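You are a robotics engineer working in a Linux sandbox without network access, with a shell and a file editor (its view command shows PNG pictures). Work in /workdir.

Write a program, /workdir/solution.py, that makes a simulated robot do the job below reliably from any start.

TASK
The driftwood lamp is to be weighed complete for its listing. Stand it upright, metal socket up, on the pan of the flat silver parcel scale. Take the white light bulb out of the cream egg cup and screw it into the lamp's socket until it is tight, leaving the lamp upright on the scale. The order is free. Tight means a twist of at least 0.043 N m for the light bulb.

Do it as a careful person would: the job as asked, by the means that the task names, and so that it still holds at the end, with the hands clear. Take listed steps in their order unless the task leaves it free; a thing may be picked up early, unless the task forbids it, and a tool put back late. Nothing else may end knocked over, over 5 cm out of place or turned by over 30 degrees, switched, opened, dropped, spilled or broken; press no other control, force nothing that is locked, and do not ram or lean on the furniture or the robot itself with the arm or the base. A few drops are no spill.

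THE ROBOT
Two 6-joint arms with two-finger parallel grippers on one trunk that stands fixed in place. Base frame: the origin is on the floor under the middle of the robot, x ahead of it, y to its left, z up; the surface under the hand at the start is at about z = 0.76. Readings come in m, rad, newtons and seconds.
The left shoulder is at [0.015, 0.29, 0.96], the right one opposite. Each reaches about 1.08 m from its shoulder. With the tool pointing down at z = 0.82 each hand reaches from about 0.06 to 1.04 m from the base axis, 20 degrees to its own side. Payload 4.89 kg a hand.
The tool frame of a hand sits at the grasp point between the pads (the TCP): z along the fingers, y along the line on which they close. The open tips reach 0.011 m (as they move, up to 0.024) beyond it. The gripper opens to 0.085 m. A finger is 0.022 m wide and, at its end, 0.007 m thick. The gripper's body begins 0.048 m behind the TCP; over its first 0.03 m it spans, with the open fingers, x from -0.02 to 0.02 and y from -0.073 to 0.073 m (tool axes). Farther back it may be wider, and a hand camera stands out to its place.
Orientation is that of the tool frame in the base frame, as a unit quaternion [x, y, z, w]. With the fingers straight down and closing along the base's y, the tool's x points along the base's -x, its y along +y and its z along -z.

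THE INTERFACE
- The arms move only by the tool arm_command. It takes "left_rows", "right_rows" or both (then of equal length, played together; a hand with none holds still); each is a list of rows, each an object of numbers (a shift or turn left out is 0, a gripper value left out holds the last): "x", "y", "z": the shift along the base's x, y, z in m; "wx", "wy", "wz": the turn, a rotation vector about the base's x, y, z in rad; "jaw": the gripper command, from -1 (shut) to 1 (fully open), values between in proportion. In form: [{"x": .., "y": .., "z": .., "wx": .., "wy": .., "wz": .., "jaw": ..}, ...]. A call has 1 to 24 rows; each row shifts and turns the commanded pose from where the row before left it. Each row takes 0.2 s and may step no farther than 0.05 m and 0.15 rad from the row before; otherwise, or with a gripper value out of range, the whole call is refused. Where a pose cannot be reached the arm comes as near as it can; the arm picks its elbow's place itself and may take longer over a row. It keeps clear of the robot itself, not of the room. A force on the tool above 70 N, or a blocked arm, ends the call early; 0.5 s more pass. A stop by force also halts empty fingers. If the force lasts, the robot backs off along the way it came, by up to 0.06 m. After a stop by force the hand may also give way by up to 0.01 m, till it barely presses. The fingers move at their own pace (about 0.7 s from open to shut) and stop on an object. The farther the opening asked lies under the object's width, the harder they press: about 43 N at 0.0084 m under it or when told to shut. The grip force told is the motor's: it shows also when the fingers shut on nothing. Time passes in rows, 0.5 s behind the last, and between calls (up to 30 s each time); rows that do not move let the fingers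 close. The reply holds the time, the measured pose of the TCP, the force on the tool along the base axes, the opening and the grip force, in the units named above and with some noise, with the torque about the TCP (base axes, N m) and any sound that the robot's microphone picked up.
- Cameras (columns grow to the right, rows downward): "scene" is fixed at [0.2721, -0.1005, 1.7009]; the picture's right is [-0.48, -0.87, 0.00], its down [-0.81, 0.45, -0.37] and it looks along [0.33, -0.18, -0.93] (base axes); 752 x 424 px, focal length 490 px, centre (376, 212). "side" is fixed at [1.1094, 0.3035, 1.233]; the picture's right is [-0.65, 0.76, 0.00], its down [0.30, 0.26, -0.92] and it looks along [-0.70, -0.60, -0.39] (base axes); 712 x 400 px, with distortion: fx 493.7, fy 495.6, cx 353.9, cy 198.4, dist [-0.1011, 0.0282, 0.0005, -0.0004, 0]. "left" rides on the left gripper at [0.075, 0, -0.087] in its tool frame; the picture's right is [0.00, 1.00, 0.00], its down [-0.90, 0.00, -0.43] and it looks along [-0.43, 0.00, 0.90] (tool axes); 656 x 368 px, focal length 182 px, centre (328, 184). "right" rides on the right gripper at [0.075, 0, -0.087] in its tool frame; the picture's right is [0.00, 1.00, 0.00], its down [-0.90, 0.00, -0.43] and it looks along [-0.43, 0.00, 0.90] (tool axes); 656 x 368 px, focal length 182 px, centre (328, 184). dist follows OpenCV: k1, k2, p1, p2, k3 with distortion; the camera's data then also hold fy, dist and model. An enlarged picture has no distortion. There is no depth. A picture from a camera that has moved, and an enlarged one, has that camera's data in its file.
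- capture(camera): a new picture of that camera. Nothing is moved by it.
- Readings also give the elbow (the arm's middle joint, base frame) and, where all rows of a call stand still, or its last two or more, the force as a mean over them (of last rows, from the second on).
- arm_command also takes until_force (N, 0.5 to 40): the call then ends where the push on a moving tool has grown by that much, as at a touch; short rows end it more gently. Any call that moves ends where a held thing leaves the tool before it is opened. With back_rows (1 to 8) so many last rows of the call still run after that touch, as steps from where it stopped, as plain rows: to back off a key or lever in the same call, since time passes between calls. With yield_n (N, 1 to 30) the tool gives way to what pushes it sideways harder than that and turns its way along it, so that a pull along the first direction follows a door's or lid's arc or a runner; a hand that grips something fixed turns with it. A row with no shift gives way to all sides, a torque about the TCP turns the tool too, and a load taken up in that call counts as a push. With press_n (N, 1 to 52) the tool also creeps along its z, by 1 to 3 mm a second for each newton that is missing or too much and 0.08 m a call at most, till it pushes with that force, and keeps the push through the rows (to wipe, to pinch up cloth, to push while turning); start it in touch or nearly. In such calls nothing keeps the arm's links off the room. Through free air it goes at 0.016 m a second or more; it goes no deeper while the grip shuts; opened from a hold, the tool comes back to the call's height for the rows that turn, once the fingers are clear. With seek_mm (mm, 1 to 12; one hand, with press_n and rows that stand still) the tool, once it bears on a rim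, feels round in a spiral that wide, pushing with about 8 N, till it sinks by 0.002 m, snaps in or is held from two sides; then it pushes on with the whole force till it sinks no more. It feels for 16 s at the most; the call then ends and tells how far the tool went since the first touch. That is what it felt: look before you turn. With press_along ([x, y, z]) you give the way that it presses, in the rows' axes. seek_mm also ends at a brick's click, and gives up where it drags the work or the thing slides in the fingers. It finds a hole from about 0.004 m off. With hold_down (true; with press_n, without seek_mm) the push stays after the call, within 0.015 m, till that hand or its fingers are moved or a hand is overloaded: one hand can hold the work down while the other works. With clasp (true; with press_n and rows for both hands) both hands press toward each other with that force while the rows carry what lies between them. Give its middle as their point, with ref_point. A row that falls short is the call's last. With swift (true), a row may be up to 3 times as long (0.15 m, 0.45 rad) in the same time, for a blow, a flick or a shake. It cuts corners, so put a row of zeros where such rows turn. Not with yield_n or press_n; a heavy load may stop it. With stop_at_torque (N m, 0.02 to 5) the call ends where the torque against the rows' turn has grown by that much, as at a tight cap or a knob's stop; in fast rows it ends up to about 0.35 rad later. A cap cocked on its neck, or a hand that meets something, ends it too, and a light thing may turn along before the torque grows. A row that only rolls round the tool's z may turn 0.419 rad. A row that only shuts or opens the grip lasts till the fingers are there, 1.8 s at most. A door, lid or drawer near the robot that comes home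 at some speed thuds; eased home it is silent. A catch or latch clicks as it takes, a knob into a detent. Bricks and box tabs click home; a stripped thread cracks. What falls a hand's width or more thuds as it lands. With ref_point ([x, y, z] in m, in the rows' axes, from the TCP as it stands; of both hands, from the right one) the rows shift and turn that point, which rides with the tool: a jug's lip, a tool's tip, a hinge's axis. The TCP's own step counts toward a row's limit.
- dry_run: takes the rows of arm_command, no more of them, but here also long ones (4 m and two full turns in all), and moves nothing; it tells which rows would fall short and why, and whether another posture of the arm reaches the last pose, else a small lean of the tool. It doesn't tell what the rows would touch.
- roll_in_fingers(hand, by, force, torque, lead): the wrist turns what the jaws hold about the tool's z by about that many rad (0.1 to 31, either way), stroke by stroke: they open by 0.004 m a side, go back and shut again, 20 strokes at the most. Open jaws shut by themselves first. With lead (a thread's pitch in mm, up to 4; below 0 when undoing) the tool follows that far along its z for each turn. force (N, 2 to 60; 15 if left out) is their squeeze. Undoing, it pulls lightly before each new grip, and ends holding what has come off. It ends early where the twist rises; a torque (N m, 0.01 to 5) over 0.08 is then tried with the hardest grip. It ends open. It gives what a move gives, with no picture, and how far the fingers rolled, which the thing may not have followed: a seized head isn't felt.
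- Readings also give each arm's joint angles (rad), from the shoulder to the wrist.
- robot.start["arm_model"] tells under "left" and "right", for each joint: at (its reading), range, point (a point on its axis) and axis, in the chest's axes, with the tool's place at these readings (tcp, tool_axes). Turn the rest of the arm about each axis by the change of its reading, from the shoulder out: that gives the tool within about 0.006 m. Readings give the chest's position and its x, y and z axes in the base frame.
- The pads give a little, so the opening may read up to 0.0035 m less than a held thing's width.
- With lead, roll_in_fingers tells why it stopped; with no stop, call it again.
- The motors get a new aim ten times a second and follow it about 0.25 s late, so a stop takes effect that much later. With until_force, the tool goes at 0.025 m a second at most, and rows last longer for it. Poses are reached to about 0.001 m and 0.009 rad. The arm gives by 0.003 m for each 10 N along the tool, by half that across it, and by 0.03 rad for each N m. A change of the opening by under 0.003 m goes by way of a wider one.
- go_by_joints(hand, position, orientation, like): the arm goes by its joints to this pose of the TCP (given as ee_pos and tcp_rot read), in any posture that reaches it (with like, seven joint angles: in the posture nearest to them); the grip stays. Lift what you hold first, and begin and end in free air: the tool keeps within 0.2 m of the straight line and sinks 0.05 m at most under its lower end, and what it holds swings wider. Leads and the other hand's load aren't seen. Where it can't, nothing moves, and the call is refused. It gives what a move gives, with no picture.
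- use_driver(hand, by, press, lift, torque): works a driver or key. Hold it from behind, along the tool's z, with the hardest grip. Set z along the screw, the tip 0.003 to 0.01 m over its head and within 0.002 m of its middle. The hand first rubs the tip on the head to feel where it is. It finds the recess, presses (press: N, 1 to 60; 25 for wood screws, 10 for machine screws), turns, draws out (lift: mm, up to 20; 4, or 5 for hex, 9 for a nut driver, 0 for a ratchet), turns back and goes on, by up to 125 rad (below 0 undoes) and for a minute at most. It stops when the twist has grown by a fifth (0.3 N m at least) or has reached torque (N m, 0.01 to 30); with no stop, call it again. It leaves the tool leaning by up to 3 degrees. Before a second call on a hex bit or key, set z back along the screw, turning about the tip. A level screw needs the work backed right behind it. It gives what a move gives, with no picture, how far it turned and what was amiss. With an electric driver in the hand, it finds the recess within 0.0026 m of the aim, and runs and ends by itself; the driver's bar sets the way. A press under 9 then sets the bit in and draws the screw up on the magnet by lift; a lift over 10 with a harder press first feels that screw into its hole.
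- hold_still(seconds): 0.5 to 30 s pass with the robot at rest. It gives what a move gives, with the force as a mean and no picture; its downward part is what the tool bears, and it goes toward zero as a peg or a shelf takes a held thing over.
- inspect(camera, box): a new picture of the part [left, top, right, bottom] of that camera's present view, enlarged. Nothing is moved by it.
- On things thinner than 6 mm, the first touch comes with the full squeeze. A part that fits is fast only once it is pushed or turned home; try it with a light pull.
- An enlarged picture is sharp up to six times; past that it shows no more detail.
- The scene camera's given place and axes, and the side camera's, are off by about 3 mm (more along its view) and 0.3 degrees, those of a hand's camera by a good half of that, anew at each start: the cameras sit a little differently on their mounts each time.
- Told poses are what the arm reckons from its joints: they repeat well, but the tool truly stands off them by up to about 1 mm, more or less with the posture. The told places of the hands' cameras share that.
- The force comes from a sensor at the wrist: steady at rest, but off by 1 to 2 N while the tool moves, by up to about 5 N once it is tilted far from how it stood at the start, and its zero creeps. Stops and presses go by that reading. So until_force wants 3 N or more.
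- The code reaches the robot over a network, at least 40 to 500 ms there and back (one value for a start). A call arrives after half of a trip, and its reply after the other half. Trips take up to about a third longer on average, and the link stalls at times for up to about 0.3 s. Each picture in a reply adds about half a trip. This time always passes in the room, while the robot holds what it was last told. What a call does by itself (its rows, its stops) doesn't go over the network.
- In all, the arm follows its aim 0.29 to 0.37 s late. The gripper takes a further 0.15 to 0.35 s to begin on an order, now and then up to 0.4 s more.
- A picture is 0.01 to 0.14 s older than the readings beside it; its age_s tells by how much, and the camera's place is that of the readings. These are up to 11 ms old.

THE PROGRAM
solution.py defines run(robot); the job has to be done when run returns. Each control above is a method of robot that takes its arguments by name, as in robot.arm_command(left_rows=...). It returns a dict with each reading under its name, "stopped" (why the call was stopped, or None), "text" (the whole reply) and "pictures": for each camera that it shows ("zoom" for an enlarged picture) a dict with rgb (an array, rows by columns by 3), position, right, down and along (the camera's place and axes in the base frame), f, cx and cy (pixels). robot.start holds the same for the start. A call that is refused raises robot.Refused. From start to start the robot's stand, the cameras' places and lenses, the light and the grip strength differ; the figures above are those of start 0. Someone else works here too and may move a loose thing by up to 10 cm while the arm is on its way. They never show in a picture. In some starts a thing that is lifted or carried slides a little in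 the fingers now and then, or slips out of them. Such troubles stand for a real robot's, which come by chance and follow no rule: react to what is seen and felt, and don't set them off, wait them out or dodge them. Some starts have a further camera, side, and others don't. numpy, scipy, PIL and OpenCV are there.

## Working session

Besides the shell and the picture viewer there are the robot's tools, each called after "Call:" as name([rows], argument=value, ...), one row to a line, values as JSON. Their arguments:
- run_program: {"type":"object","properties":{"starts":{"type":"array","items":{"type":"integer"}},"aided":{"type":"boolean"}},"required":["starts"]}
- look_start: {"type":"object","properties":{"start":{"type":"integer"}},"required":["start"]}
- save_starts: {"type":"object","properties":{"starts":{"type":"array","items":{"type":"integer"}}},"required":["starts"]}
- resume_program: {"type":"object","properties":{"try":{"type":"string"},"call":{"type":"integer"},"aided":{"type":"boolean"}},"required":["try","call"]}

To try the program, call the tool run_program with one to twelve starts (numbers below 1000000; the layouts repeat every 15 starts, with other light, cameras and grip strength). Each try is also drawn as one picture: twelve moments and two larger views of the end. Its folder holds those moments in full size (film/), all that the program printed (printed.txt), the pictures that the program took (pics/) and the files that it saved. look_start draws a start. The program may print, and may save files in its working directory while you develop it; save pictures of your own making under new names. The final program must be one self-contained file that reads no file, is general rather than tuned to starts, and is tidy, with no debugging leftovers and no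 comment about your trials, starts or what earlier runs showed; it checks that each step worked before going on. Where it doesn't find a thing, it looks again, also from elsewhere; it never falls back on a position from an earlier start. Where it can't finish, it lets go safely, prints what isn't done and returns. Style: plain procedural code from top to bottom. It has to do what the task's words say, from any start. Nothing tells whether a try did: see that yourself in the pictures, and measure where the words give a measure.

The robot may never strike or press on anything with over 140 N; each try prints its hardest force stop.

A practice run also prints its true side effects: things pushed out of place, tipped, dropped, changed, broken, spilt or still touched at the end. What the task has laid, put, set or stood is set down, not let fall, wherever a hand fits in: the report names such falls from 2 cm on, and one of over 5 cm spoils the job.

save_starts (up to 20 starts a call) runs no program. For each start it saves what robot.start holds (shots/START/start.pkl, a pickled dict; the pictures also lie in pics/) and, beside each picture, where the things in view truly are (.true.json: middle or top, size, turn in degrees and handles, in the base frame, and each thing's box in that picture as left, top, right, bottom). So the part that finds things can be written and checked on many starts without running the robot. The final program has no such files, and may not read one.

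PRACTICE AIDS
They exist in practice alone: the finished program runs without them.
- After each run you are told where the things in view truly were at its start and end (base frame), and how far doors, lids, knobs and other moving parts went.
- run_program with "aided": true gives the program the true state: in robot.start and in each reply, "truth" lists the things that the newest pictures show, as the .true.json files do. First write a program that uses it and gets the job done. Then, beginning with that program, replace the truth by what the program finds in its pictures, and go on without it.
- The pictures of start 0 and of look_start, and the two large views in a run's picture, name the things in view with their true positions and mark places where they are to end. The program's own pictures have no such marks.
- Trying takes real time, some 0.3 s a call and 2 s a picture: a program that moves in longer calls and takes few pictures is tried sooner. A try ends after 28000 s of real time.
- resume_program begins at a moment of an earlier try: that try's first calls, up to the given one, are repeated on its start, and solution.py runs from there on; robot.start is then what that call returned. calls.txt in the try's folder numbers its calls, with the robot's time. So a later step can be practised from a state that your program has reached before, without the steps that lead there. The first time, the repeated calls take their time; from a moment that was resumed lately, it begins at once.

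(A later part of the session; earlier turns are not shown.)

```bash
cd /workdir; cat > summ.py <<'E'
import pickle, json, glob, sys, numpy as np
for s in range(20):
    st=pickle.load(open(f'shots/{s}/start.pkl','rb'))
    th={}
    for f in glob.glob(f'shots/{s}/pics/*.true.json'):
        for t in json.load(open(f))['things']: th[t['name']]=t
    print('---',s, list(st['pictures']), st['left_ee_pos'], st['right_ee_pos'], st['chest position'])
    for c,p in st['pictures'].items():
        print('   ',c,p['position'],p['along'],p['f'],p['rgb'].shape, p.get('dist'))
    for n,t in th.items():
        if any(k in n for k in ['lamp','scale','bulb','egg','cup']):
            print('   ',{k:v for k,v in t.items() if k not in('box','corners','handles')})
    print('   ',[n for n in th])
E
python3 summ.py | cut -c1-260
```

```text
--- 0 ['scene', 'right', 'left', 'side'] [0.5506, 0.1066, 0.9852] [0.6274, -0.4411, 1.008] [0.0001, -0.0, 0.96]
    scene [ 0.2721 -0.1005  1.7009] [ 0.328  -0.1816 -0.9271] 490.2 (424, 752, 3) None
    right [ 0.5524 -0.4415  1.0963] [ 4.298e-01 -5.000e-04 -9.029e-01] 181.9 (368, 656, 3) None
    left [0.4753 0.1065 1.0725] [ 0.4305 -0.001  -0.9027] 181.9 (368, 656, 3) None
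    side [1.1094 0.3035 1.233 ] [-0.6962 -0.602  -0.3911] 493.7 (400, 712, 3) [-0.1011  0.0282  0.0005 -0.0004  0.    ]
    {'name': 'driftwood lamp', 'centre': [0.639, 0.006, 0.803], 'size': [0.171, 0.086, 0.129], 'yaw': 178.0, 'tilt': 90, 'foot_top_z': [0.76, 0.846]}
    {'name': 'parcel scale pan', 'top': [0.503, -0.5, 0.778], 'size': [0.146, 0.14], 'yaw': -90.0}
    {'name': 'lamp switch', 'centre': [0.631, 0.036, 0.806], 'moves': 'slides', 'axis': [0.0, 0.0, -1.0], 'now': 0.0, 'shut_open': [0.0, 0.007]}
    {'name': 'lamp cord', 'centre': [0.648, -0.345, 0.764], 'top_z': 0.786}
    {'name': 'parcel scale', 'centre': [0.485, -0.5, 0.769], 'size': [0.17, 0.22, 0.018], 'yaw': -90.0, 'tilt': 0, 'foot_top_z': [0.76, 0.778]}
    {'name': 'lamp plug', 'centre': [0.785, -0.41, 0.769], 'size': [0.028, 0.019, 0.052], 'yaw': 0.0, 'tilt': 90, 'foot_top_z': [0.76, 0.779]}
    ['driftwood lamp', 'parcel scale pan', 'lamp switch', 'lamp cord', 'parcel scale', 'lamp plug', 'towel tassel', 'spray cleaner trigger', 'woven basket', 'spray cleaner', 'fringed towel', 'sponge']
--- 1 ['scene', 'right', 'left', 'side'] [0.5464, 0.1247, 1.0804] [0.6688, -0.4422, 1.0247] [-0.0001, 0.0, 0.9599]
    scene [ 0.3255 -0.1565  1.7405] [ 0.3778 -0.0757 -0.9228] 507.7 (424, 752, 3) None
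    right [ 0.5934 -0.4425  1.1127] [ 4.295e-01 -8.000e-04 -9.031e-01] 181.9 (368, 656, 3) None
    left [0.4712 0.1246 1.1675] [ 4.286e-01 -7.000e-04 -9.035e-01] 181.9 (368, 656, 3) None
    side [1.1318 0.3646 1.2242] [-0.6569 -0.6635 -0.358 ] 493.7 (400, 712, 3) [-0.1011  0.0282  0.0005 -0.0004  0.    ]
    {'name': 'driftwood lamp', 'centre': [0.689, -0.044, 0.803], 'size': [0.171, 0.086, 0.129], 'yaw': 178.0, 'tilt': 90, 'foot_top_z': [0.76, 0.846]}
    {'name': 'parcel scale pan', 'top': [0.553, -0.55, 0.778], 'size': [0.146, 0.14], 'yaw': -90.0}
    {'name': 'lamp cord', 'centre': [0.698, -0.395, 0.764], 'top_z': 0.786}
    {'name': 'lamp plug', 'centre': [0.835, -0.46, 0.769], 'size': [0.028, 0.019, 0.052], 'yaw': 0.0, 'tilt': 90, 'foot_top_z': [0.76, 0.779]}
    {'name': 'parcel scale', 'centre': [0.535, -0.55, 0.769], 'size': [0.17, 0.22, 0.018], 'yaw': -90.0, 'tilt': 0, 'foot_top_z': [0.76, 0.778]}
    {'name': 'lamp switch', 'centre': [0.681, -0.014, 0.806], 'moves': 'slides', 'axis': [0.0, 0.0, -1.0], 'now': 0.0, 'shut_open': [0.0, 0.007]}
    {'name': 'parcel scale tare button', 'centre': [0.449, -0.605, 0.779], 'moves': 'slides', 'axis': [0.0, 0.0, -1.0], 'now': -0.0, 'shut_open': [0.0, 0.002]}
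    {'name': 'blue egg cup', 'centre': [0.93, -0.335, 0.791], 'size': [0.05, 0.05, 0.062], 'yaw': -90.0, 'tilt': 0, 'foot_top_z': [0.76, 0.822]}
    {'name': 'light bulb', 'centre': [0.9, -0.22, 0.819], 'size': [0.06, 0.06, 0.106], 'yaw': -90.0, 'tilt': 0, 'foot_top_z': [0.766, 0.873]}
    {'name': 'china egg cup', 'centre': [0.9, -0.22, 0.781], 'size': [0.048, 0.048, 0.042], 'yaw': -90.0, 'tilt': 0, 'foot_top_z': [0.76, 0.802]}
    ['driftwood lamp', 'parcel scale pan', 'lamp cord', 'lamp plug', 'parcel scale', 'lamp switch', 'spray cleaner trigger', 'spray cleaner', 'sponge', 'parcel scale tare button', 'blue egg cup', 'light bulb', 'china egg cup', 'woven basket', 'towel tassel']
--- 2 ['scene', 'right', 'left', 'side'] [0.5534, 0.0873, 1.0284] [0.5438, -0.5371, 0.9797] [0.0002, 0.0001, 0.96]
    scene [ 0.2672 -0.1665  1.7176] [ 0.3987 -0.106  -0.9109] 526.0 (424, 752, 3) None
    right [ 0.469  -0.5373  1.068 ] [ 4.312e-01  2.000e-04 -9.023e-01] 181.9 (368, 656, 3) None
    left [0.4783 0.0872 1.1152] [ 4.335e-01 -9.000e-04 -9.012e-01] 181.9 (368, 656, 3) None
    side [0.6798 0.5068 1.237 ] [-0.1226 -0.9078 -0.4011] 493.7 (400, 712, 3) [-0.1011  0.0282  0.0005 -0.0004  0.    ]
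    {'name': 'driftwood lamp', 'centre': [0.639, -0.044, 0.803], 'size': [0.171, 0.086, 0.129], 'yaw': 178.0, 'tilt': 90, 'foot_top_z': [0.76, 0.846]}
    {'name': 'parcel scale pan', 'top': [0.503, -0.55, 0.778], 'size': [0.146, 0.14], 'yaw': -90.0}
    {'name': 'parcel scale', 'centre': [0.485, -0.55, 0.769], 'size': [0.17, 0.22, 0.018], 'yaw': -90.0, 'tilt': 0, 'foot_top_z': [0.76, 0.778]}
    {'name': 'lamp switch', 'centre': [0.631, -0.014, 0.806], 'moves': 'slides', 'axis': [0.0, 0.0, -1.0], 'now': 0.0, 'shut_open': [0.0, 0.007]}
    {'name': 'parcel scale tare button', 'centre': [0.399, -0.605, 0.779], 'moves': 'slides', 'axis': [0.0, 0.0, -1.0], 'now': -0.0, 'shut_open': [0.0, 0.002]}
    {'name': 'lamp cord', 'centre': [0.648, -0.395, 0.764], 'top_z': 0.786}
    {'name': 'lamp plug', 'centre': [0.785, -0.46, 0.769], 'size': [0.028, 0.019, 0.052], 'yaw': 0.0, 'tilt': 90, 'foot_top_z': [0.76, 0.779]}
    ['driftwood lamp', 'parcel scale pan', 'parcel scale', 'lamp switch', 'parcel scale tare button', 'lamp cord', 'towel tassel', 'lamp plug', 'woven basket', 'fringed towel', 'plastic wrap', 'round wooden tray', 'spray cleaner trigger']
--- 3 ['scene', 'right', 'left', 'side'] [0.5546, 0.0812, 1.0686] [0.4831, -0.3771, 1.0814] [-0.0002, -0.0, 0.9601]
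    scene [ 0.846  -0.2218  1.6975] [-0.2872  0.0241 -0.9576] 487.4 (424, 752, 3) None
    right [ 0.4086 -0.3772  1.1699] [ 4.313e-01 -6.000e-04 -9.022e-01] 181.9 (368, 656, 3) None
    left [0.4799 0.0813 1.1557] [ 0.431  -0.0017 -0.9024] 181.9 (368, 656, 3) None
    side [ 1.6191 -0.2112  1.4103] [-0.9146 -0.0165 -0.4039] 493.7 (400, 712, 3) [-0.1011  0.0282  0.0005 -0.0004  0.    ]
    {'name': 'driftwood lamp', 'centre': [0.639, 0.006, 0.803], 'size': [0.171, 0.086, 0.129], 'yaw': 178.0, 'tilt': 90, 'foot_top_z': [0.76, 0.846]}
    {'name': 'parcel scale pan', 'top': [0.503, -0.5, 0.778], 'size': [0.146, 0.14], 'yaw': -90.0}
    {'name': 'parcel scale', 'centre': [0.485, -0.5, 0.769], 'size': [0.17, 0.22, 0.018], 'yaw': -90.0, 'tilt': 0, 'foot_top_z': [0.76, 0.778]}
    {'name': 'lamp cord', 'centre': [0.648, -0.345, 0.764], 'top_z': 0.786}
    {'name': 'parcel scale tare button', 'centre': [0.399, -0.555, 0.779], 'moves': 'slides', 'axis': [0.0, 0.0, -1.0], 'now': -0.0, 'shut_open': [0.0, 0.002]}
    ['driftwood lamp', 'parcel scale pan', 'parcel scale', 'towel tassel', 'woven basket', 'lamp cord', 'parcel scale tare button', 'fringed towel', 'round wooden tray', 'plastic wrap']
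--- 4 ['scene', 'right', 'left', 'side'] [0.549, 0.1119, 1.0025] [0.5073, -0.39, 0.9949] [-0.0, 0.0002, 0.9601]
    scene [ 0.9191 -0.2573  1.7286] [-0.314   0.0208 -0.9492] 548.3 (424, 752, 3) None
    right [ 0.4325 -0.3904  1.0831] [ 4.307e-01 -9.000e-04 -9.024e-01] 181.9 (368, 656, 3) None
    left [0.4742 0.1119 1.0898] [ 0.43   -0.0018 -0.9029] 181.9 (368, 656, 3) None
    side [0.8764 0.8083 1.4244] [-0.2075 -0.8849 -0.4169] 493.7 (400, 712, 3) [-0.1011  0.0282  0.0005 -0.0004  0.    ]
    {'name': 'driftwood lamp', 'centre': [0.689, -0.044, 0.803], 'size': [0.171, 0.086, 0.129], 'yaw': 178.0, 'tilt': 90, 'foot_top_z': [0.76, 0.846]}
    {'name': 'parcel scale pan', 'top': [0.553, -0.55, 0.778], 'size': [0.146, 0.14], 'yaw': -90.0}
    {'name': 'parcel scale', 'centre': [0.535, -0.55, 0.769], 'size': [0.17, 0.22, 0.018], 'yaw': -90.0, 'tilt': 0, 'foot_top_z': [0.76, 0.778]}
    {'name': 'lamp cord', 'centre': [0.698, -0.395, 0.764], 'top_z': 0.786}
    {'name': 'parcel scale tare button', 'centre': [0.449, -0.605, 0.779], 'moves': 'slides', 'axis': [0.0, 0.0, -1.0], 'now': -0.0, 'shut_open': [0.0, 0.002]}
    {'name': 'espresso cup', 'centre': [0.851, 0.229, 0.797], 'size': [0.06, 0.084, 0.063], 'yaw': -90.0, 'tilt': 0, 'foot_top_z': [0.765, 0.828]}
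    {'name': 'lamp plug', 'centre': [0.835, -0.46, 0.769], 'size': [0.028, 0.019, 0.052], 'yaw': 0.0, 'tilt': 90, 'foot_top_z': [0.76, 0.779]}
    ['driftwood lamp', 'parcel scale pan', 'parcel scale', 'lamp cord', 'parcel scale tare button', 'towel tassel', 'woven basket', 'fringed towel', 'plastic wrap', 'footed bowl', 'espresso cup', 'round wooden tray', 'lamp plug']
--- 5 ['scene', 'right', 'left', 'side'] [0.5592, 0.0424, 1.0484] [0.554, -0.5435, 1.0684] [-0.0001, 0.0, 0.96]
    scene [ 0.472  -0.0028  2.0664] [ 0.0618 -0.2216 -0.9732] 582.5 (424, 752, 3) None
    right [ 0.4795 -0.5432  1.1569] [ 0.4302  0.0014 -0.9028] 181.9 (368, 656, 3) None
    left [0.4845 0.0424 1.1355] [ 0.4294  0.0032 -0.9031] 181.9 (368, 656, 3) None
    side [0.8873 0.3912 1.2489] [-0.4212 -0.8031 -0.4214] 493.7 (400, 712, 3) [-0.1011  0.0282  0.0005 -0.0004  0.    ]
    {'name': 'driftwood lamp', 'centre': [0.639, -0.044, 0.803], 'size': [0.171, 0.086, 0.129], 'yaw': 178.0, 'tilt': 90, 'foot_top_z': [0.76, 0.846]}
    {'name': 'parcel scale pan', 'top': [0.503, -0.55, 0.778], 'size': [0.146, 0.14], 'yaw': -90.0}
    {'name': 'lamp switch', 'centre': [0.631, -0.014, 0.806], 'moves': 'slides', 'axis': [0.0, 0.0, -1.0], 'now': 0.0, 'shut_open': [0.0, 0.007]}
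    {'name': 'parcel scale', 'centre': [0.485, -0.55, 0.769], 'size': [0.17, 0.22, 0.018], 'yaw': -90.0, 'tilt': 0, 'foot_top_z': [0.76, 0.778]}
    {'name': 'parcel scale tare button', 'centre': [0.399, -0.605, 0.779], 'moves': 'slides', 'axis': [0.0, 0.0, -1.0], 'now': -0.0, 'shut_open': [0.0, 0.002]}
    {'name': 'lamp cord', 'centre': [0.648, -0.395, 0.764], 'top_z': 0.786}
    ['driftwood lamp', 'parcel scale pan', 'lamp switch', 'parcel scale', 'towel tassel', 'parcel scale tare button', 'woven basket', 'lamp cord', 'spray cleaner trigger', 'fringed towel', 'round wooden tray']
--- 6 ['scene', 'right', 'left', 'side'] [0.6682, 0.1344, 0.977] [0.5024, -0.3958, 0.9947] [-0.0, -0.0, 0.9601]
    scene [ 0.4371 -0.3708  1.7528] [ 0.0551  0.1835 -0.9815] 464.7 (424, 752, 3) None
    right [ 0.4273 -0.3954  1.0832] [ 4.309e-01  5.000e-04 -9.024e-01] 181.9 (368, 656, 3) None
    left [0.593  0.1346 1.064 ] [ 0.4301  0.     -0.9028] 181.9 (368, 656, 3) None
    side [0.1761 0.4536 1.2622] [ 0.5275 -0.7311 -0.4327] 493.7 (400, 712, 3) [-0.1011  0.0282  0.0005 -0.0004  0.    ]
    {'name': 'driftwood lamp', 'centre': [0.639, 0.006, 0.803], 'size': [0.171, 0.086, 0.129], 'yaw': 178.0, 'tilt': 90, 'foot_top_z': [0.76, 0.846]}
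    {'name': 'parcel scale pan', 'top': [0.503, -0.5, 0.778], 'size': [0.146, 0.14], 'yaw': -90.0}
    {'name': 'lamp switch', 'centre': [0.631, 0.036, 0.806], 'moves': 'slides', 'axis': [0.0, 0.0, -1.0], 'now': 0.0, 'shut_open': [0.0, 0.007]}
    {'name': 'parcel scale', 'centre': [0.485, -0.5, 0.769], 'size': [0.17, 0.22, 0.018], 'yaw': -90.0, 'tilt': 0, 'foot_top_z': [0.76, 0.778]}
    {'name': 'espresso cup', 'centre': [0.801, 0.279, 0.797], 'size': [0.06, 0.084, 0.063], 'yaw': -90.0, 'tilt': 0, 'foot_top_z': [0.765, 0.828]}
    {'name': 'lamp cord', 'centre': [0.648, -0.345, 0.764], 'top_z': 0.786}
    ['driftwood lamp', 'parcel scale pan', 'lamp switch', 'woven basket', 'towel tassel', 'fringed towel', 'parcel scale', 'round wooden tray', 'plastic wrap', 'espresso cup', 'lamp cord']
--- 7 ['scene', 'right', 'left', 'side'] [0.5597, 0.0227, 1.052] [0.4999, -0.4251, 1.0594] [-0.0, 0.0001, 0.9599]
    scene [ 0.7119 -0.1664  1.7337] [-0.1542 -0.0977 -0.9832] 361.7 (424, 752, 3) None
    right [ 0.4252 -0.4255  1.1477] [ 4.304e-01  2.000e-04 -9.027e-01] 181.9 (368, 656, 3) None
    left [0.485  0.0228 1.1394] [ 4.300e-01 -7.000e-04 -9.029e-01] 181.9 (368, 656, 3) None
    side [ 0.2484 -0.5024  2.0258] [ 0.3127  0.2393 -0.9192] 493.7 (400, 712, 3) [-0.1011  0.0282  0.0005 -0.0004  0.    ]
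    {'name': 'driftwood lamp', 'centre': [0.689, -0.044, 0.803], 'size': [0.171, 0.086, 0.129], 'yaw': 178.0, 'tilt': 90, 'foot_top_z': [0.76, 0.846]}
    {'name': 'parcel scale pan', 'top': [0.553, -0.55, 0.778], 'size': [0.146, 0.14], 'yaw': -90.0}
    {'name': 'parcel scale', 'centre': [0.535, -0.55, 0.769], 'size': [0.17, 0.22, 0.018], 'yaw': -90.0, 'tilt': 0, 'foot_top_z': [0.76, 0.778]}
    {'name': 'parcel scale tare button', 'centre': [0.449, -0.605, 0.779], 'moves': 'slides', 'axis': [0.0, 0.0, -1.0], 'now': -0.0, 'shut_open': [0.0, 0.002]}
    {'name': 'lamp cord', 'centre': [0.698, -0.395, 0.764], 'top_z': 0.786}
    ['driftwood lamp', 'parcel scale pan', 'parcel scale', 'parcel scale tare button', 'lamp cord', 'towel tassel', 'woven basket', 'fringed towel', 'round wooden tray', 'plastic wrap']
--- 8 ['scene', 'right', 'left', 'side'] [0.5602, 0.0262, 1.0493] [0.5463, -0.5163, 0.9844] [-0.0001, 0.0, 0.9599]
    scene [ 0.8322 -0.23    1.7048] [-0.3365 -0.0212 -0.9414] 433.0 (424, 752, 3) None
    right [ 0.4713 -0.5161  1.0728] [ 0.4292  0.002  -0.9032] 181.9 (368, 656, 3) None
    left [0.4852 0.0263 1.1367] [ 4.275e-01  6.000e-04 -9.040e-01] 181.9 (368, 656, 3) None
    side [0.8448 0.4147 1.2173] [-0.3578 -0.8241 -0.4392] 493.7 (400, 712, 3) [-0.1011  0.0282  0.0005 -0.0004  0.    ]
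    {'name': 'driftwood lamp', 'centre': [0.639, -0.044, 0.803], 'size': [0.171, 0.086, 0.129], 'yaw': 178.0, 'tilt': 90, 'foot_top_z': [0.76, 0.846]}
    {'name': 'parcel scale pan', 'top': [0.503, -0.55, 0.778], 'size': [0.146, 0.14], 'yaw': -90.0}
    {'name': 'parcel scale', 'centre': [0.485, -0.55, 0.769], 'size': [0.17, 0.22, 0.018], 'yaw': -90.0, 'tilt': 0, 'foot_top_z': [0.76, 0.778]}
    {'name': 'lamp switch', 'centre': [0.631, -0.014, 0.806], 'moves': 'slides', 'axis': [0.0, 0.0, -1.0], 'now': 0.0, 'shut_open': [0.0, 0.007]}
    {'name': 'parcel scale tare button', 'centre': [0.399, -0.605, 0.779], 'moves': 'slides', 'axis': [0.0, 0.0, -1.0], 'now': -0.0, 'shut_open': [0.0, 0.002]}
    {'name': 'lamp cord', 'centre': [0.648, -0.395, 0.764], 'top_z': 0.786}
    {'name': 'lamp plug', 'centre': [0.785, -0.46, 0.769], 'size': [0.028, 0.019, 0.052], 'yaw': 0.0, 'tilt': 90, 'foot_top_z': [0.76, 0.779]}
    ['driftwood lamp', 'parcel scale pan', 'parcel scale', 'lamp switch', 'parcel scale tare button', 'lamp cord', 'lamp plug', 'towel tassel', 'woven basket', 'fringed towel', 'spray cleaner trigger', 'spray cleaner']
--- 9 ['scene', 'right', 'left', 'side'] [0.6446, 0.184, 0.9912] [0.5708, -0.3563, 1.0059] [0.0, -0.0, 0.9599]
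    scene [ 0.822  -0.3465  1.7414] [-0.3259  0.1109 -0.9389] 537.8 (424, 752, 3) None
    right [ 0.4956 -0.3559  1.0945] [ 4.286e-01  9.000e-04 -9.035e-01] 181.9 (368, 656, 3) None
    left [0.569  0.1839 1.0785] [ 4.307e-01  3.000e-04 -9.025e-01] 181.9 (368, 656, 3) None
    side [0.8761 0.558  1.2047] [-0.3558 -0.8594 -0.3672] 493.7 (400, 712, 3) [-0.1011  0.0282  0.0005 -0.0004  0.    ]
    {'name': 'driftwood lamp', 'centre': [0.639, 0.006, 0.803], 'size': [0.171, 0.086, 0.129], 'yaw': 178.0, 'tilt': 90, 'foot_top_z': [0.76, 0.846]}
    {'name': 'parcel scale pan', 'top': [0.503, -0.5, 0.778], 'size': [0.146, 0.14], 'yaw': -90.0}
    {'name': 'lamp switch', 'centre': [0.631, 0.036, 0.806], 'moves': 'slides', 'axis': [0.0, 0.0, -1.0], 'now': 0.0, 'shut_open': [0.0, 0.007]}
< truncated lines 122-129 >
...eft [0.4838 0.0415 1.1045] [ 4.304e-01 -7.000e-04 -9.026e-01] 181.9 (368, 656, 3) None
    side [0.6462 0.0034 1.7003] [-0.0012 -0.3154 -0.9489] 408.2 (400, 712, 3) [-0.1011  0.0282  0.0005 -0.0004  0.    ]
    {'name': 'driftwood lamp', 'centre': [0.689, -0.044, 0.803], 'size': [0.171, 0.086, 0.129], 'yaw': 178.0, 'tilt': 90, 'foot_top_z': [0.76, 0.846]}
    {'name': 'parcel scale pan', 'top': [0.553, -0.55, 0.778], 'size': [0.146, 0.14], 'yaw': -90.0}
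    {'name': 'parcel scale', 'centre': [0.535, -0.55, 0.769], 'size': [0.17, 0.22, 0.018], 'yaw': -90.0, 'tilt': 0, 'foot_top_z': [0.76, 0.778]}
    {'name': 'lamp cord', 'centre': [0.698, -0.395, 0.764], 'top_z': 0.786}
    {'name': 'parcel scale tare button', 'centre': [0.449, -0.605, 0.779], 'moves': 'slides', 'axis': [0.0, 0.0, -1.0], 'now': -0.0, 'shut_open': [0.0, 0.002]}
    {'name': 'lamp plug', 'centre': [0.835, -0.46, 0.769], 'size': [0.028, 0.019, 0.052], 'yaw': 0.0, 'tilt': 90, 'foot_top_z': [0.76, 0.779]}
    ['driftwood lamp', 'parcel scale pan', 'parcel scale', 'lamp cord', 'parcel scale tare button', 'towel tassel', 'lamp plug', 'woven basket', 'fringed towel', 'round wooden tray', 'plastic wrap']
--- 11 ['scene', 'right', 'left', 'side'] [0.5572, 0.0597, 1.0726] [0.5184, -0.5032, 1.0425] [-0.0, 0.0001, 0.9599]
    scene [ 0.861  -0.1663  1.6979] [-0.3848 -0.0666 -0.9206] 439.0 (424, 752, 3) None
    right [ 0.4429 -0.5031  1.131 ] [ 4.312e-01 -6.000e-04 -9.022e-01] 181.9 (368, 656, 3) None
    left [0.4817 0.0596 1.1597] [ 0.4313 -0.0011 -0.9022] 181.9 (368, 656, 3) None
    side [1.2249 0.1196 1.2181] [-0.8388 -0.4103 -0.3578] 493.7 (400, 712, 3) [-0.1011  0.0282  0.0005 -0.0004  0.    ]
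    {'name': 'driftwood lamp', 'centre': [0.639, -0.044, 0.803], 'size': [0.171, 0.086, 0.129], 'yaw': 178.0, 'tilt': 90, 'foot_top_z': [0.76, 0.846]}
    {'name': 'parcel scale pan', 'top': [0.503, -0.55, 0.778], 'size': [0.146, 0.14], 'yaw': -90.0}
    {'name': 'parcel scale', 'centre': [0.485, -0.55, 0.769], 'size': [0.17, 0.22, 0.018], 'yaw': -90.0, 'tilt': 0, 'foot_top_z': [0.76, 0.778]}
    {'name': 'lamp switch', 'centre': [0.631, -0.014, 0.806], 'moves': 'slides', 'axis': [0.0, 0.0, -1.0], 'now': 0.0, 'shut_open': [0.0, 0.007]}
    {'name': 'parcel scale tare button', 'centre': [0.399, -0.605, 0.779], 'moves': 'slides', 'axis': [0.0, 0.0, -1.0], 'now': -0.0, 'shut_open': [0.0, 0.002]}
    {'name': 'lamp cord', 'centre': [0.648, -0.395, 0.764], 'top_z': 0.786}
    {'name': 'lamp plug', 'centre': [0.785, -0.46, 0.769], 'size': [0.028, 0.019, 0.052], 'yaw': 0.0, 'tilt': 90, 'foot_top_z': [0.76, 0.779]}
    ['driftwood lamp', 'parcel scale pan', 'parcel scale', 'lamp switch', 'parcel scale tare button', 'lamp cord', 'towel tassel', 'woven basket', 'lamp plug', 'fringed towel', 'round wooden tray', 'plastic wrap']
--- 12 ['scene', 'right', 'left', 'side'] [0.5521, 0.0996, 1.0022] [0.5349, -0.4098, 0.9959] [-0.0, 0.0001, 0.96]
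    scene [ 0.9443 -0.3304  1.7087] [-0.3815  0.0751 -0.9213] 554.9 (424, 752, 3) None
    right [ 0.4599 -0.4101  1.0844] [ 4.302e-01  2.000e-04 -9.027e-01] 181.9 (368, 656, 3) None
    left [0.4771 0.0993 1.0894] [ 0.4299  0.0018 -0.9029] 181.9 (368, 656, 3) None
    side [ 0.4621 -0.2906  2.1224] [ 0.1097  0.0308 -0.9935] 485.9 (400, 712, 3) [-0.1011  0.0282  0.0005 -0.0004  0.    ]
    {'name': 'driftwood lamp', 'centre': [0.689, -0.044, 0.803], 'size': [0.171, 0.086, 0.129], 'yaw': 178.0, 'tilt': 90, 'foot_top_z': [0.76, 0.846]}
    {'name': 'parcel scale pan', 'top': [0.553, -0.55, 0.778], 'size': [0.146, 0.14], 'yaw': -90.0}
    {'name': 'parcel scale', 'centre': [0.535, -0.55, 0.769], 'size': [0.17, 0.22, 0.018], 'yaw': -90.0, 'tilt': 0, 'foot_top_z': [0.76, 0.778]}
    {'name': 'lamp cord', 'centre': [0.698, -0.395, 0.764], 'top_z': 0.786}
    {'name': 'parcel scale tare button', 'centre': [0.449, -0.605, 0.779], 'moves': 'slides', 'axis': [0.0, 0.0, -1.0], 'now': -0.0, 'shut_open': [0.0, 0.002]}
    {'name': 'lamp plug', 'centre': [0.835, -0.46, 0.769], 'size': [0.028, 0.019, 0.052], 'yaw': 0.0, 'tilt': 90, 'foot_top_z': [0.76, 0.779]}
    {'name': 'espresso cup', 'centre': [0.851, 0.229, 0.797], 'size': [0.06, 0.084, 0.063], 'yaw': -90.0, 'tilt': 0, 'foot_top_z': [0.765, 0.828]}
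    ['driftwood lamp', 'parcel scale pan', 'parcel scale', 'lamp cord', 'parcel scale tare button', 'towel tassel', 'woven basket', 'lamp plug', 'fringed towel', 'plastic wrap', 'round wooden tray', 'espresso cup', 'footed bowl']
--- 13 ['scene', 'right', 'left', 'side'] [0.5533, 0.0864, 1.0839] [0.542, -0.3743, 1.0693] [0.0001, -0.0001, 0.9599]
    scene [ 0.5027 -0.3697  1.768 ] [ 0.038   0.1921 -0.9806] 349.3 (424, 752, 3) None
    right [ 0.4669 -0.3736  1.1576] [ 0.4325 -0.0023 -0.9017] 181.9 (368, 656, 3) None
    left [0.478  0.0867 1.1708] [ 4.308e-01 -5.000e-04 -9.024e-01] 181.9 (368, 656, 3) None
    side [ 1.3089 -0.0279  1.2257] [-0.9071 -0.2266 -0.3547] 493.7 (400, 712, 3) [-0.1011  0.0282  0.0005 -0.0004  0.    ]
    {'name': 'driftwood lamp', 'centre': [0.639, -0.044, 0.803], 'size': [0.171, 0.086, 0.129], 'yaw': 178.0, 'tilt': 90, 'foot_top_z': [0.76, 0.846]}
    {'name': 'parcel scale pan', 'top': [0.503, -0.55, 0.778], 'size': [0.146, 0.14], 'yaw': -90.0}
    {'name': 'lamp switch', 'centre': [0.631, -0.014, 0.806], 'moves': 'slides', 'axis': [0.0, 0.0, -1.0], 'now': 0.0, 'shut_open': [0.0, 0.007]}
    {'name': 'lamp cord', 'centre': [0.648, -0.395, 0.764], 'top_z': 0.786}
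    {'name': 'parcel scale', 'centre': [0.485, -0.55, 0.769], 'size': [0.17, 0.22, 0.018], 'yaw': -90.0, 'tilt': 0, 'foot_top_z': [0.76, 0.778]}
    {'name': 'lamp plug', 'centre': [0.785, -0.46, 0.769], 'size': [0.028, 0.019, 0.052], 'yaw': 0.0, 'tilt': 90, 'foot_top_z': [0.76, 0.779]}
    {'name': 'parcel scale tare button', 'centre': [0.399, -0.605, 0.779], 'moves': 'slides', 'axis': [0.0, 0.0, -1.0], 'now': -0.0, 'shut_open': [0.0, 0.002]}
    ['driftwood lamp', 'parcel scale pan', 'lamp switch', 'lamp cord', 'parcel scale', 'woven basket', 'towel tassel', 'lamp plug', 'parcel scale tare button', 'fringed towel', 'plastic wrap', 'round wooden tray']
--- 14 ['scene', 'right', 'left', 'side'] [0.5577, 0.0538, 1.0439] [0.4651, -0.4077, 1.0253] [-0.0001, 0.0001, 0.9599]
    scene [ 0.96   -0.3834  2.0359] [-0.3454  0.0991 -0.9332] 582.5 (424, 752, 3) None
    right [ 0.3897 -0.4074  1.1139] [ 0.4316  0.0015 -0.9021] 181.9 (368, 656, 3) None
    left [0.4826 0.0538 1.131 ] [ 0.4318  0.0012 -0.902 ] 181.9 (368, 656, 3) None
    side [1.2184 0.5949 1.3485] [-0.5921 -0.7208 -0.3603] 493.7 (400, 712, 3) [-0.1011  0.0282  0.0005 -0.0004  0.    ]
    {'name': 'driftwood lamp', 'centre': [0.639, -0.044, 0.803], 'size': [0.171, 0.086, 0.129], 'yaw': 178.0, 'tilt': 90, 'foot_top_z': [0.76, 0.846]}
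    {'name': 'parcel scale pan', 'top': [0.503, -0.55, 0.778], 'size': [0.146, 0.14], 'yaw': -90.0}
    {'name': 'parcel scale', 'centre': [0.485, -0.55, 0.769], 'size': [0.17, 0.22, 0.018], 'yaw': -90.0, 'tilt': 0, 'foot_top_z': [0.76, 0.778]}
    {'name': 'lamp cord', 'centre': [0.648, -0.395, 0.764], 'top_z': 0.786}
    {'name': 'parcel scale tare button', 'centre': [0.399, -0.605, 0.779], 'moves': 'slides', 'axis': [0.0, 0.0, -1.0], 'now': -0.0, 'shut_open': [0.0, 0.002]}
    ['driftwood lamp', 'parcel scale pan', 'parcel scale', 'lamp cord', 'parcel scale tare button', 'towel tassel', 'woven basket', 'fringed towel', 'round wooden tray', 'plastic wrap']
--- 15 ['scene', 'right', 'left', 'side'] [0.5501, 0.109, 1.0414] [0.5105, -0.3832, 1.0805] [-0.0001, -0.0001, 0.9602]
    scene [ 0.5345 -0.4126  2.0994] [ 0.0859  0.1424 -0.9861] 582.5 (424, 752, 3) None
    right [ 0.4352 -0.3827  1.1688] [ 4.310e-01 -2.000e-04 -9.023e-01] 181.9 (368, 656, 3) None
    left [0.4748 0.1092 1.1285] [ 4.313e-01  1.000e-04 -9.022e-01] 181.9 (368, 656, 3) None
    side [0.7616 0.5124 1.2305] [-0.2364 -0.8802 -0.4115] 493.7 (400, 712, 3) [-0.1011  0.0282  0.0005 -0.0004  0.    ]
    {'name': 'driftwood lamp', 'centre': [0.639, 0.006, 0.803], 'size': [0.171, 0.086, 0.129], 'yaw': 178.0, 'tilt': 90, 'foot_top_z': [0.76, 0.846]}
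    {'name': 'parcel scale pan', 'top': [0.503, -0.5, 0.778], 'size': [0.146, 0.14], 'yaw': -90.0}
    {'name': 'lamp switch', 'centre': [0.631, 0.036, 0.806], 'moves': 'slides', 'axis': [0.0, 0.0, -1.0], 'now': 0.0, 'shut_open': [0.0, 0.007]}
    {'name': 'parcel scale', 'centre': [0.485, -0.5, 0.769], 'size': [0.17, 0.22, 0.018], 'yaw': -90.0, 'tilt': 0, 'foot_top_z': [0.76, 0.778]}
    {'name': 'lamp cord', 'centre': [0.648, -0.345, 0.764], 'top_z': 0.786}
    {'name': 'parcel scale tare button', 'centre': [0.399, -0.555, 0.779], 'moves': 'slides', 'axis': [0.0, 0.0, -1.0], 'now': -0.0, 'shut_open': [0.0, 0.002]}
    ['driftwood lamp', 'parcel scale pan', 'lamp switch', 'parcel scale', 'towel tassel', 'woven basket', 'lamp cord', 'parcel scale tare button', 'fringed towel', 'round wooden tray', 'plastic wrap']
--- 16 ['scene', 'right', 'left', 'side'] [0.5557, 0.0665, 1.0397] [0.598, -0.5117, 1.0287] [0.0, 0.0002, 0.9599]
    scene [ 0.4301 -0.1444  1.7368] [ 0.1418 -0.1958 -0.9703] 392.7 (424, 752, 3) None
    right [ 0.5223 -0.512   1.1173] [ 4.299e-01  3.000e-04 -9.029e-01] 181.9 (368, 656, 3) None
    left [0.4804 0.0666 1.1268] [ 0.4297  0.0011 -0.9029] 181.9 (368, 656, 3) None
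    side [0.9834 0.7537 1.3694] [-0.3157 -0.8609 -0.399 ] 493.7 (400, 712, 3) [-0.1011  0.0282  0.0005 -0.0004  0.    ]
    {'name': 'driftwood lamp', 'centre': [0.689, -0.044, 0.803], 'size': [0.171, 0.086, 0.129], 'yaw': 178.0, 'tilt': 90, 'foot_top_z': [0.76, 0.846]}
    {'name': 'parcel scale pan', 'top': [0.553, -0.55, 0.778], 'size': [0.146, 0.14], 'yaw': -90.0}
    {'name': 'parcel scale', 'centre': [0.535, -0.55, 0.769], 'size': [0.17, 0.22, 0.018], 'yaw': -90.0, 'tilt': 0, 'foot_top_z': [0.76, 0.778]}
    {'name': 'parcel scale tare button', 'centre': [0.449, -0.605, 0.779], 'moves': 'slides', 'axis': [0.0, 0.0, -1.0], 'now': -0.0, 'shut_open': [0.0, 0.002]}
    {'name': 'lamp cord', 'centre': [0.698, -0.395, 0.764], 'top_z': 0.786}
    {'name': 'lamp plug', 'centre': [0.835, -0.46, 0.769], 'size': [0.028, 0.019, 0.052], 'yaw': 0.0, 'tilt': 90, 'foot_top_z': [0.76, 0.779]}
    ['driftwood lamp', 'parcel scale pan', 'parcel scale', 'parcel scale tare button', 'lamp cord', 'lamp plug', 'towel tassel', 'woven basket', 'spray cleaner trigger', 'spray cleaner', 'fringed towel', 'round wooden tray']
--- 17 ['scene', 'right', 'left', 'side'] [0.5603, 0.0092, 1.0661] [0.49, -0.4292, 1.0505] [0.0001, 0.0, 0.96]
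    scene [ 0.7394 -0.395   1.7298] [-0.2569  0.1235 -0.9585] 501.0 (424, 752, 3) None
    right [ 0.4144 -0.4291  1.1388] [ 4.301e-01  3.000e-04 -9.027e-01] 181.9 (368, 656, 3) None
    left [0.4849 0.0094 1.1532] [ 4.302e-01  2.000e-04 -9.027e-01] 181.9 (368, 656, 3) None
    side [1.1538 0.1796 1.2316] [-0.7792 -0.494  -0.3857] 493.7 (400, 712, 3) [-0.1011  0.0282  0.0005 -0.0004  0.    ]
    {'name': 'driftwood lamp', 'centre': [0.639, -0.044, 0.803], 'size': [0.171, 0.086, 0.129], 'yaw': 178.0, 'tilt': 90, 'foot_top_z': [0.76, 0.846]}
    {'name': 'parcel scale pan', 'top': [0.503, -0.55, 0.778], 'size': [0.146, 0.14], 'yaw': -90.0}
    {'name': 'lamp switch', 'centre': [0.631, -0.014, 0.806], 'moves': 'slides', 'axis': [0.0, 0.0, -1.0], 'now': 0.0, 'shut_open': [0.0, 0.007]}
    {'name': 'parcel scale', 'centre': [0.485, -0.55, 0.769], 'size': [0.17, 0.22, 0.018], 'yaw': -90.0, 'tilt': 0, 'foot_top_z': [0.76, 0.778]}
    {'name': 'lamp cord', 'centre': [0.648, -0.395, 0.764], 'top_z': 0.786}
    {'name': 'parcel scale tare button', 'centre': [0.399, -0.605, 0.779], 'moves': 'slides', 'axis': [0.0, 0.0, -1.0], 'now': -0.0, 'shut_open': [0.0, 0.002]}
    ['driftwood lamp', 'parcel scale pan', 'lamp switch', 'parcel scale', 'lamp cord', 'parcel scale tare button', 'towel tassel', 'woven basket', 'fringed towel', 'round wooden tray']
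--- 18 ['scene', 'right', 'left', 'side'] [0.5963, 0.1179, 1.0283] [0.6509, -0.4684, 1.0379] [0.0, 0.0, 0.96]
    scene [ 0.2955 -0.1587  1.7228] [ 0.35   -0.0609 -0.9348] 473.6 (424, 752, 3) None
    right [ 0.5756 -0.4675  1.1263] [ 0.4303 -0.0024 -0.9027] 181.9 (368, 656, 3) None
    left [0.5209 0.1182 1.1153] [ 4.315e-01  7.000e-04 -9.021e-01] 181.9 (368, 656, 3) None
    side [1.2775 0.0579 1.2335] [-0.8815 -0.2819 -0.3788] 493.7 (400, 712, 3) [-0.1011  0.0282  0.0005 -0.0004  0.    ]
    {'name': 'driftwood lamp', 'centre': [0.639, 0.006, 0.803], 'size': [0.171, 0.086, 0.129], 'yaw': 178.0, 'tilt': 90, 'foot_top_z': [0.76, 0.846]}
    {'name': 'parcel scale pan', 'top': [0.503, -0.5, 0.778], 'size': [0.146, 0.14], 'yaw': -90.0}
    {'name': 'lamp switch', 'centre': [0.631, 0.036, 0.806], 'moves': 'slides', 'axis': [0.0, 0.0, -1.0], 'now': 0.0, 'shut_open': [0.0, 0.007]}
    {'name': 'lamp cord', 'centre': [0.648, -0.345, 0.764], 'top_z': 0.786}
    {'name': 'lamp plug', 'centre': [0.785, -0.41, 0.769], 'size': [0.028, 0.019, 0.052], 'yaw': 0.0, 'tilt': 90, 'foot_top_z': [0.76, 0.779]}
    {'name': 'parcel scale', 'centre': [0.485, -0.5, 0.769], 'size': [0.17, 0.22, 0.018], 'yaw': -90.0, 'tilt': 0, 'foot_top_z': [0.76, 0.778]}
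    ['driftwood lamp', 'parcel scale pan', 'lamp switch', 'spray cleaner trigger', 'woven basket', 'towel tassel', 'lamp cord', 'lamp plug', 'spray cleaner', 'parcel scale', 'fringed towel', 'round wooden tray']
--- 19 ['scene', 'right', 'left', 'side'] [0.5538, 0.085, 1.0543] [0.5522, -0.395, 1.0466] [-0.0, -0.0, 0.9601]
    scene [ 0.9753 -0.168   2.0626] [-0.2657 -0.0396 -0.9633] 582.5 (424, 752, 3) None
    right [ 0.4765 -0.3949  1.1349] [ 0.4314 -0.0022 -0.9022] 181.9 (368, 656, 3) None
    left [0.4786 0.085  1.1415] [ 4.303e-01 -3.000e-04 -9.027e-01] 181.9 (368, 656, 3) None
    side [0.5252 0.523  1.1994] [ 0.1206 -0.9157 -0.3833] 493.7 (400, 712, 3) [-0.1011  0.0282  0.0005 -0.0004  0.    ]
    {'name': 'driftwood lamp', 'centre': [0.689, -0.044, 0.803], 'size': [0.171, 0.086, 0.129], 'yaw': 178.0, 'tilt': 90, 'foot_top_z': [0.76, 0.846]}
    {'name': 'parcel scale pan', 'top': [0.553, -0.55, 0.778], 'size': [0.146, 0.14], 'yaw': -90.0}
    {'name': 'lamp switch', 'centre': [0.681, -0.014, 0.806], 'moves': 'slides', 'axis': [0.0, 0.0, -1.0], 'now': 0.0, 'shut_open': [0.0, 0.007]}
    {'name': 'parcel scale', 'centre': [0.535, -0.55, 0.769], 'size': [0.17, 0.22, 0.018], 'yaw': -90.0, 'tilt': 0, 'foot_top_z': [0.76, 0.778]}
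    {'name': 'lamp cord', 'centre': [0.698, -0.395, 0.764], 'top_z': 0.786}
    {'name': 'parcel scale tare button', 'centre': [0.449, -0.605, 0.779], 'moves': 'slides', 'axis': [0.0, 0.0, -1.0], 'now': -0.0, 'shut_open': [0.0, 0.002]}
    {'name': 'lamp plug', 'centre': [0.835, -0.46, 0.769], 'size': [0.028, 0.019, 0.052], 'yaw': 0.0, 'tilt': 90, 'foot_top_z': [0.76, 0.779]}
    ['driftwood lamp', 'parcel scale pan', 'lamp switch', 'parcel scale', 'lamp cord', 'parcel scale tare button', 'towel tassel', 'woven basket', 'lamp plug', 'fringed towel', 'plastic wrap', 'round wooden tray']
```

```bash
cd /workdir; mkdir -p my; cat > mont.py <<'E'
import pickle, sys, numpy as np, cv2
cam=sys.argv[1]; ids=[int(a) for a in sys.argv[3:]]
ims=[]
for s in ids:
    st=pickle.load(open(f'shots/{s}/start.pkl','rb'))
    im=st['pictures'][cam]['rgb'][:,:,::-1].copy() if cam in st['pictures'] else np.zeros((10,10,3),np.uint8)
    im=cv2.resize(im,(752,424))
    cv2.putText(im,str(s),(5,25),0,0.9,(0,255,255),2)
    ims.append(im)
while len(ims)%2: ims.append(ims[0]*0)
cv2.imwrite(sys.argv[2],np.vstack([np.hstack(ims[i:i+2]) for i in range(0,len(ims),2)]))
E
python3 mont.py scene my/a.png 0 1 2 3 4 5; python3 mont.py scene my/b.png 6 7 8 9 10 11;  python3 mont.py scene my/c.png 12 13 14 15 16 17
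```

```text
(no output)
```

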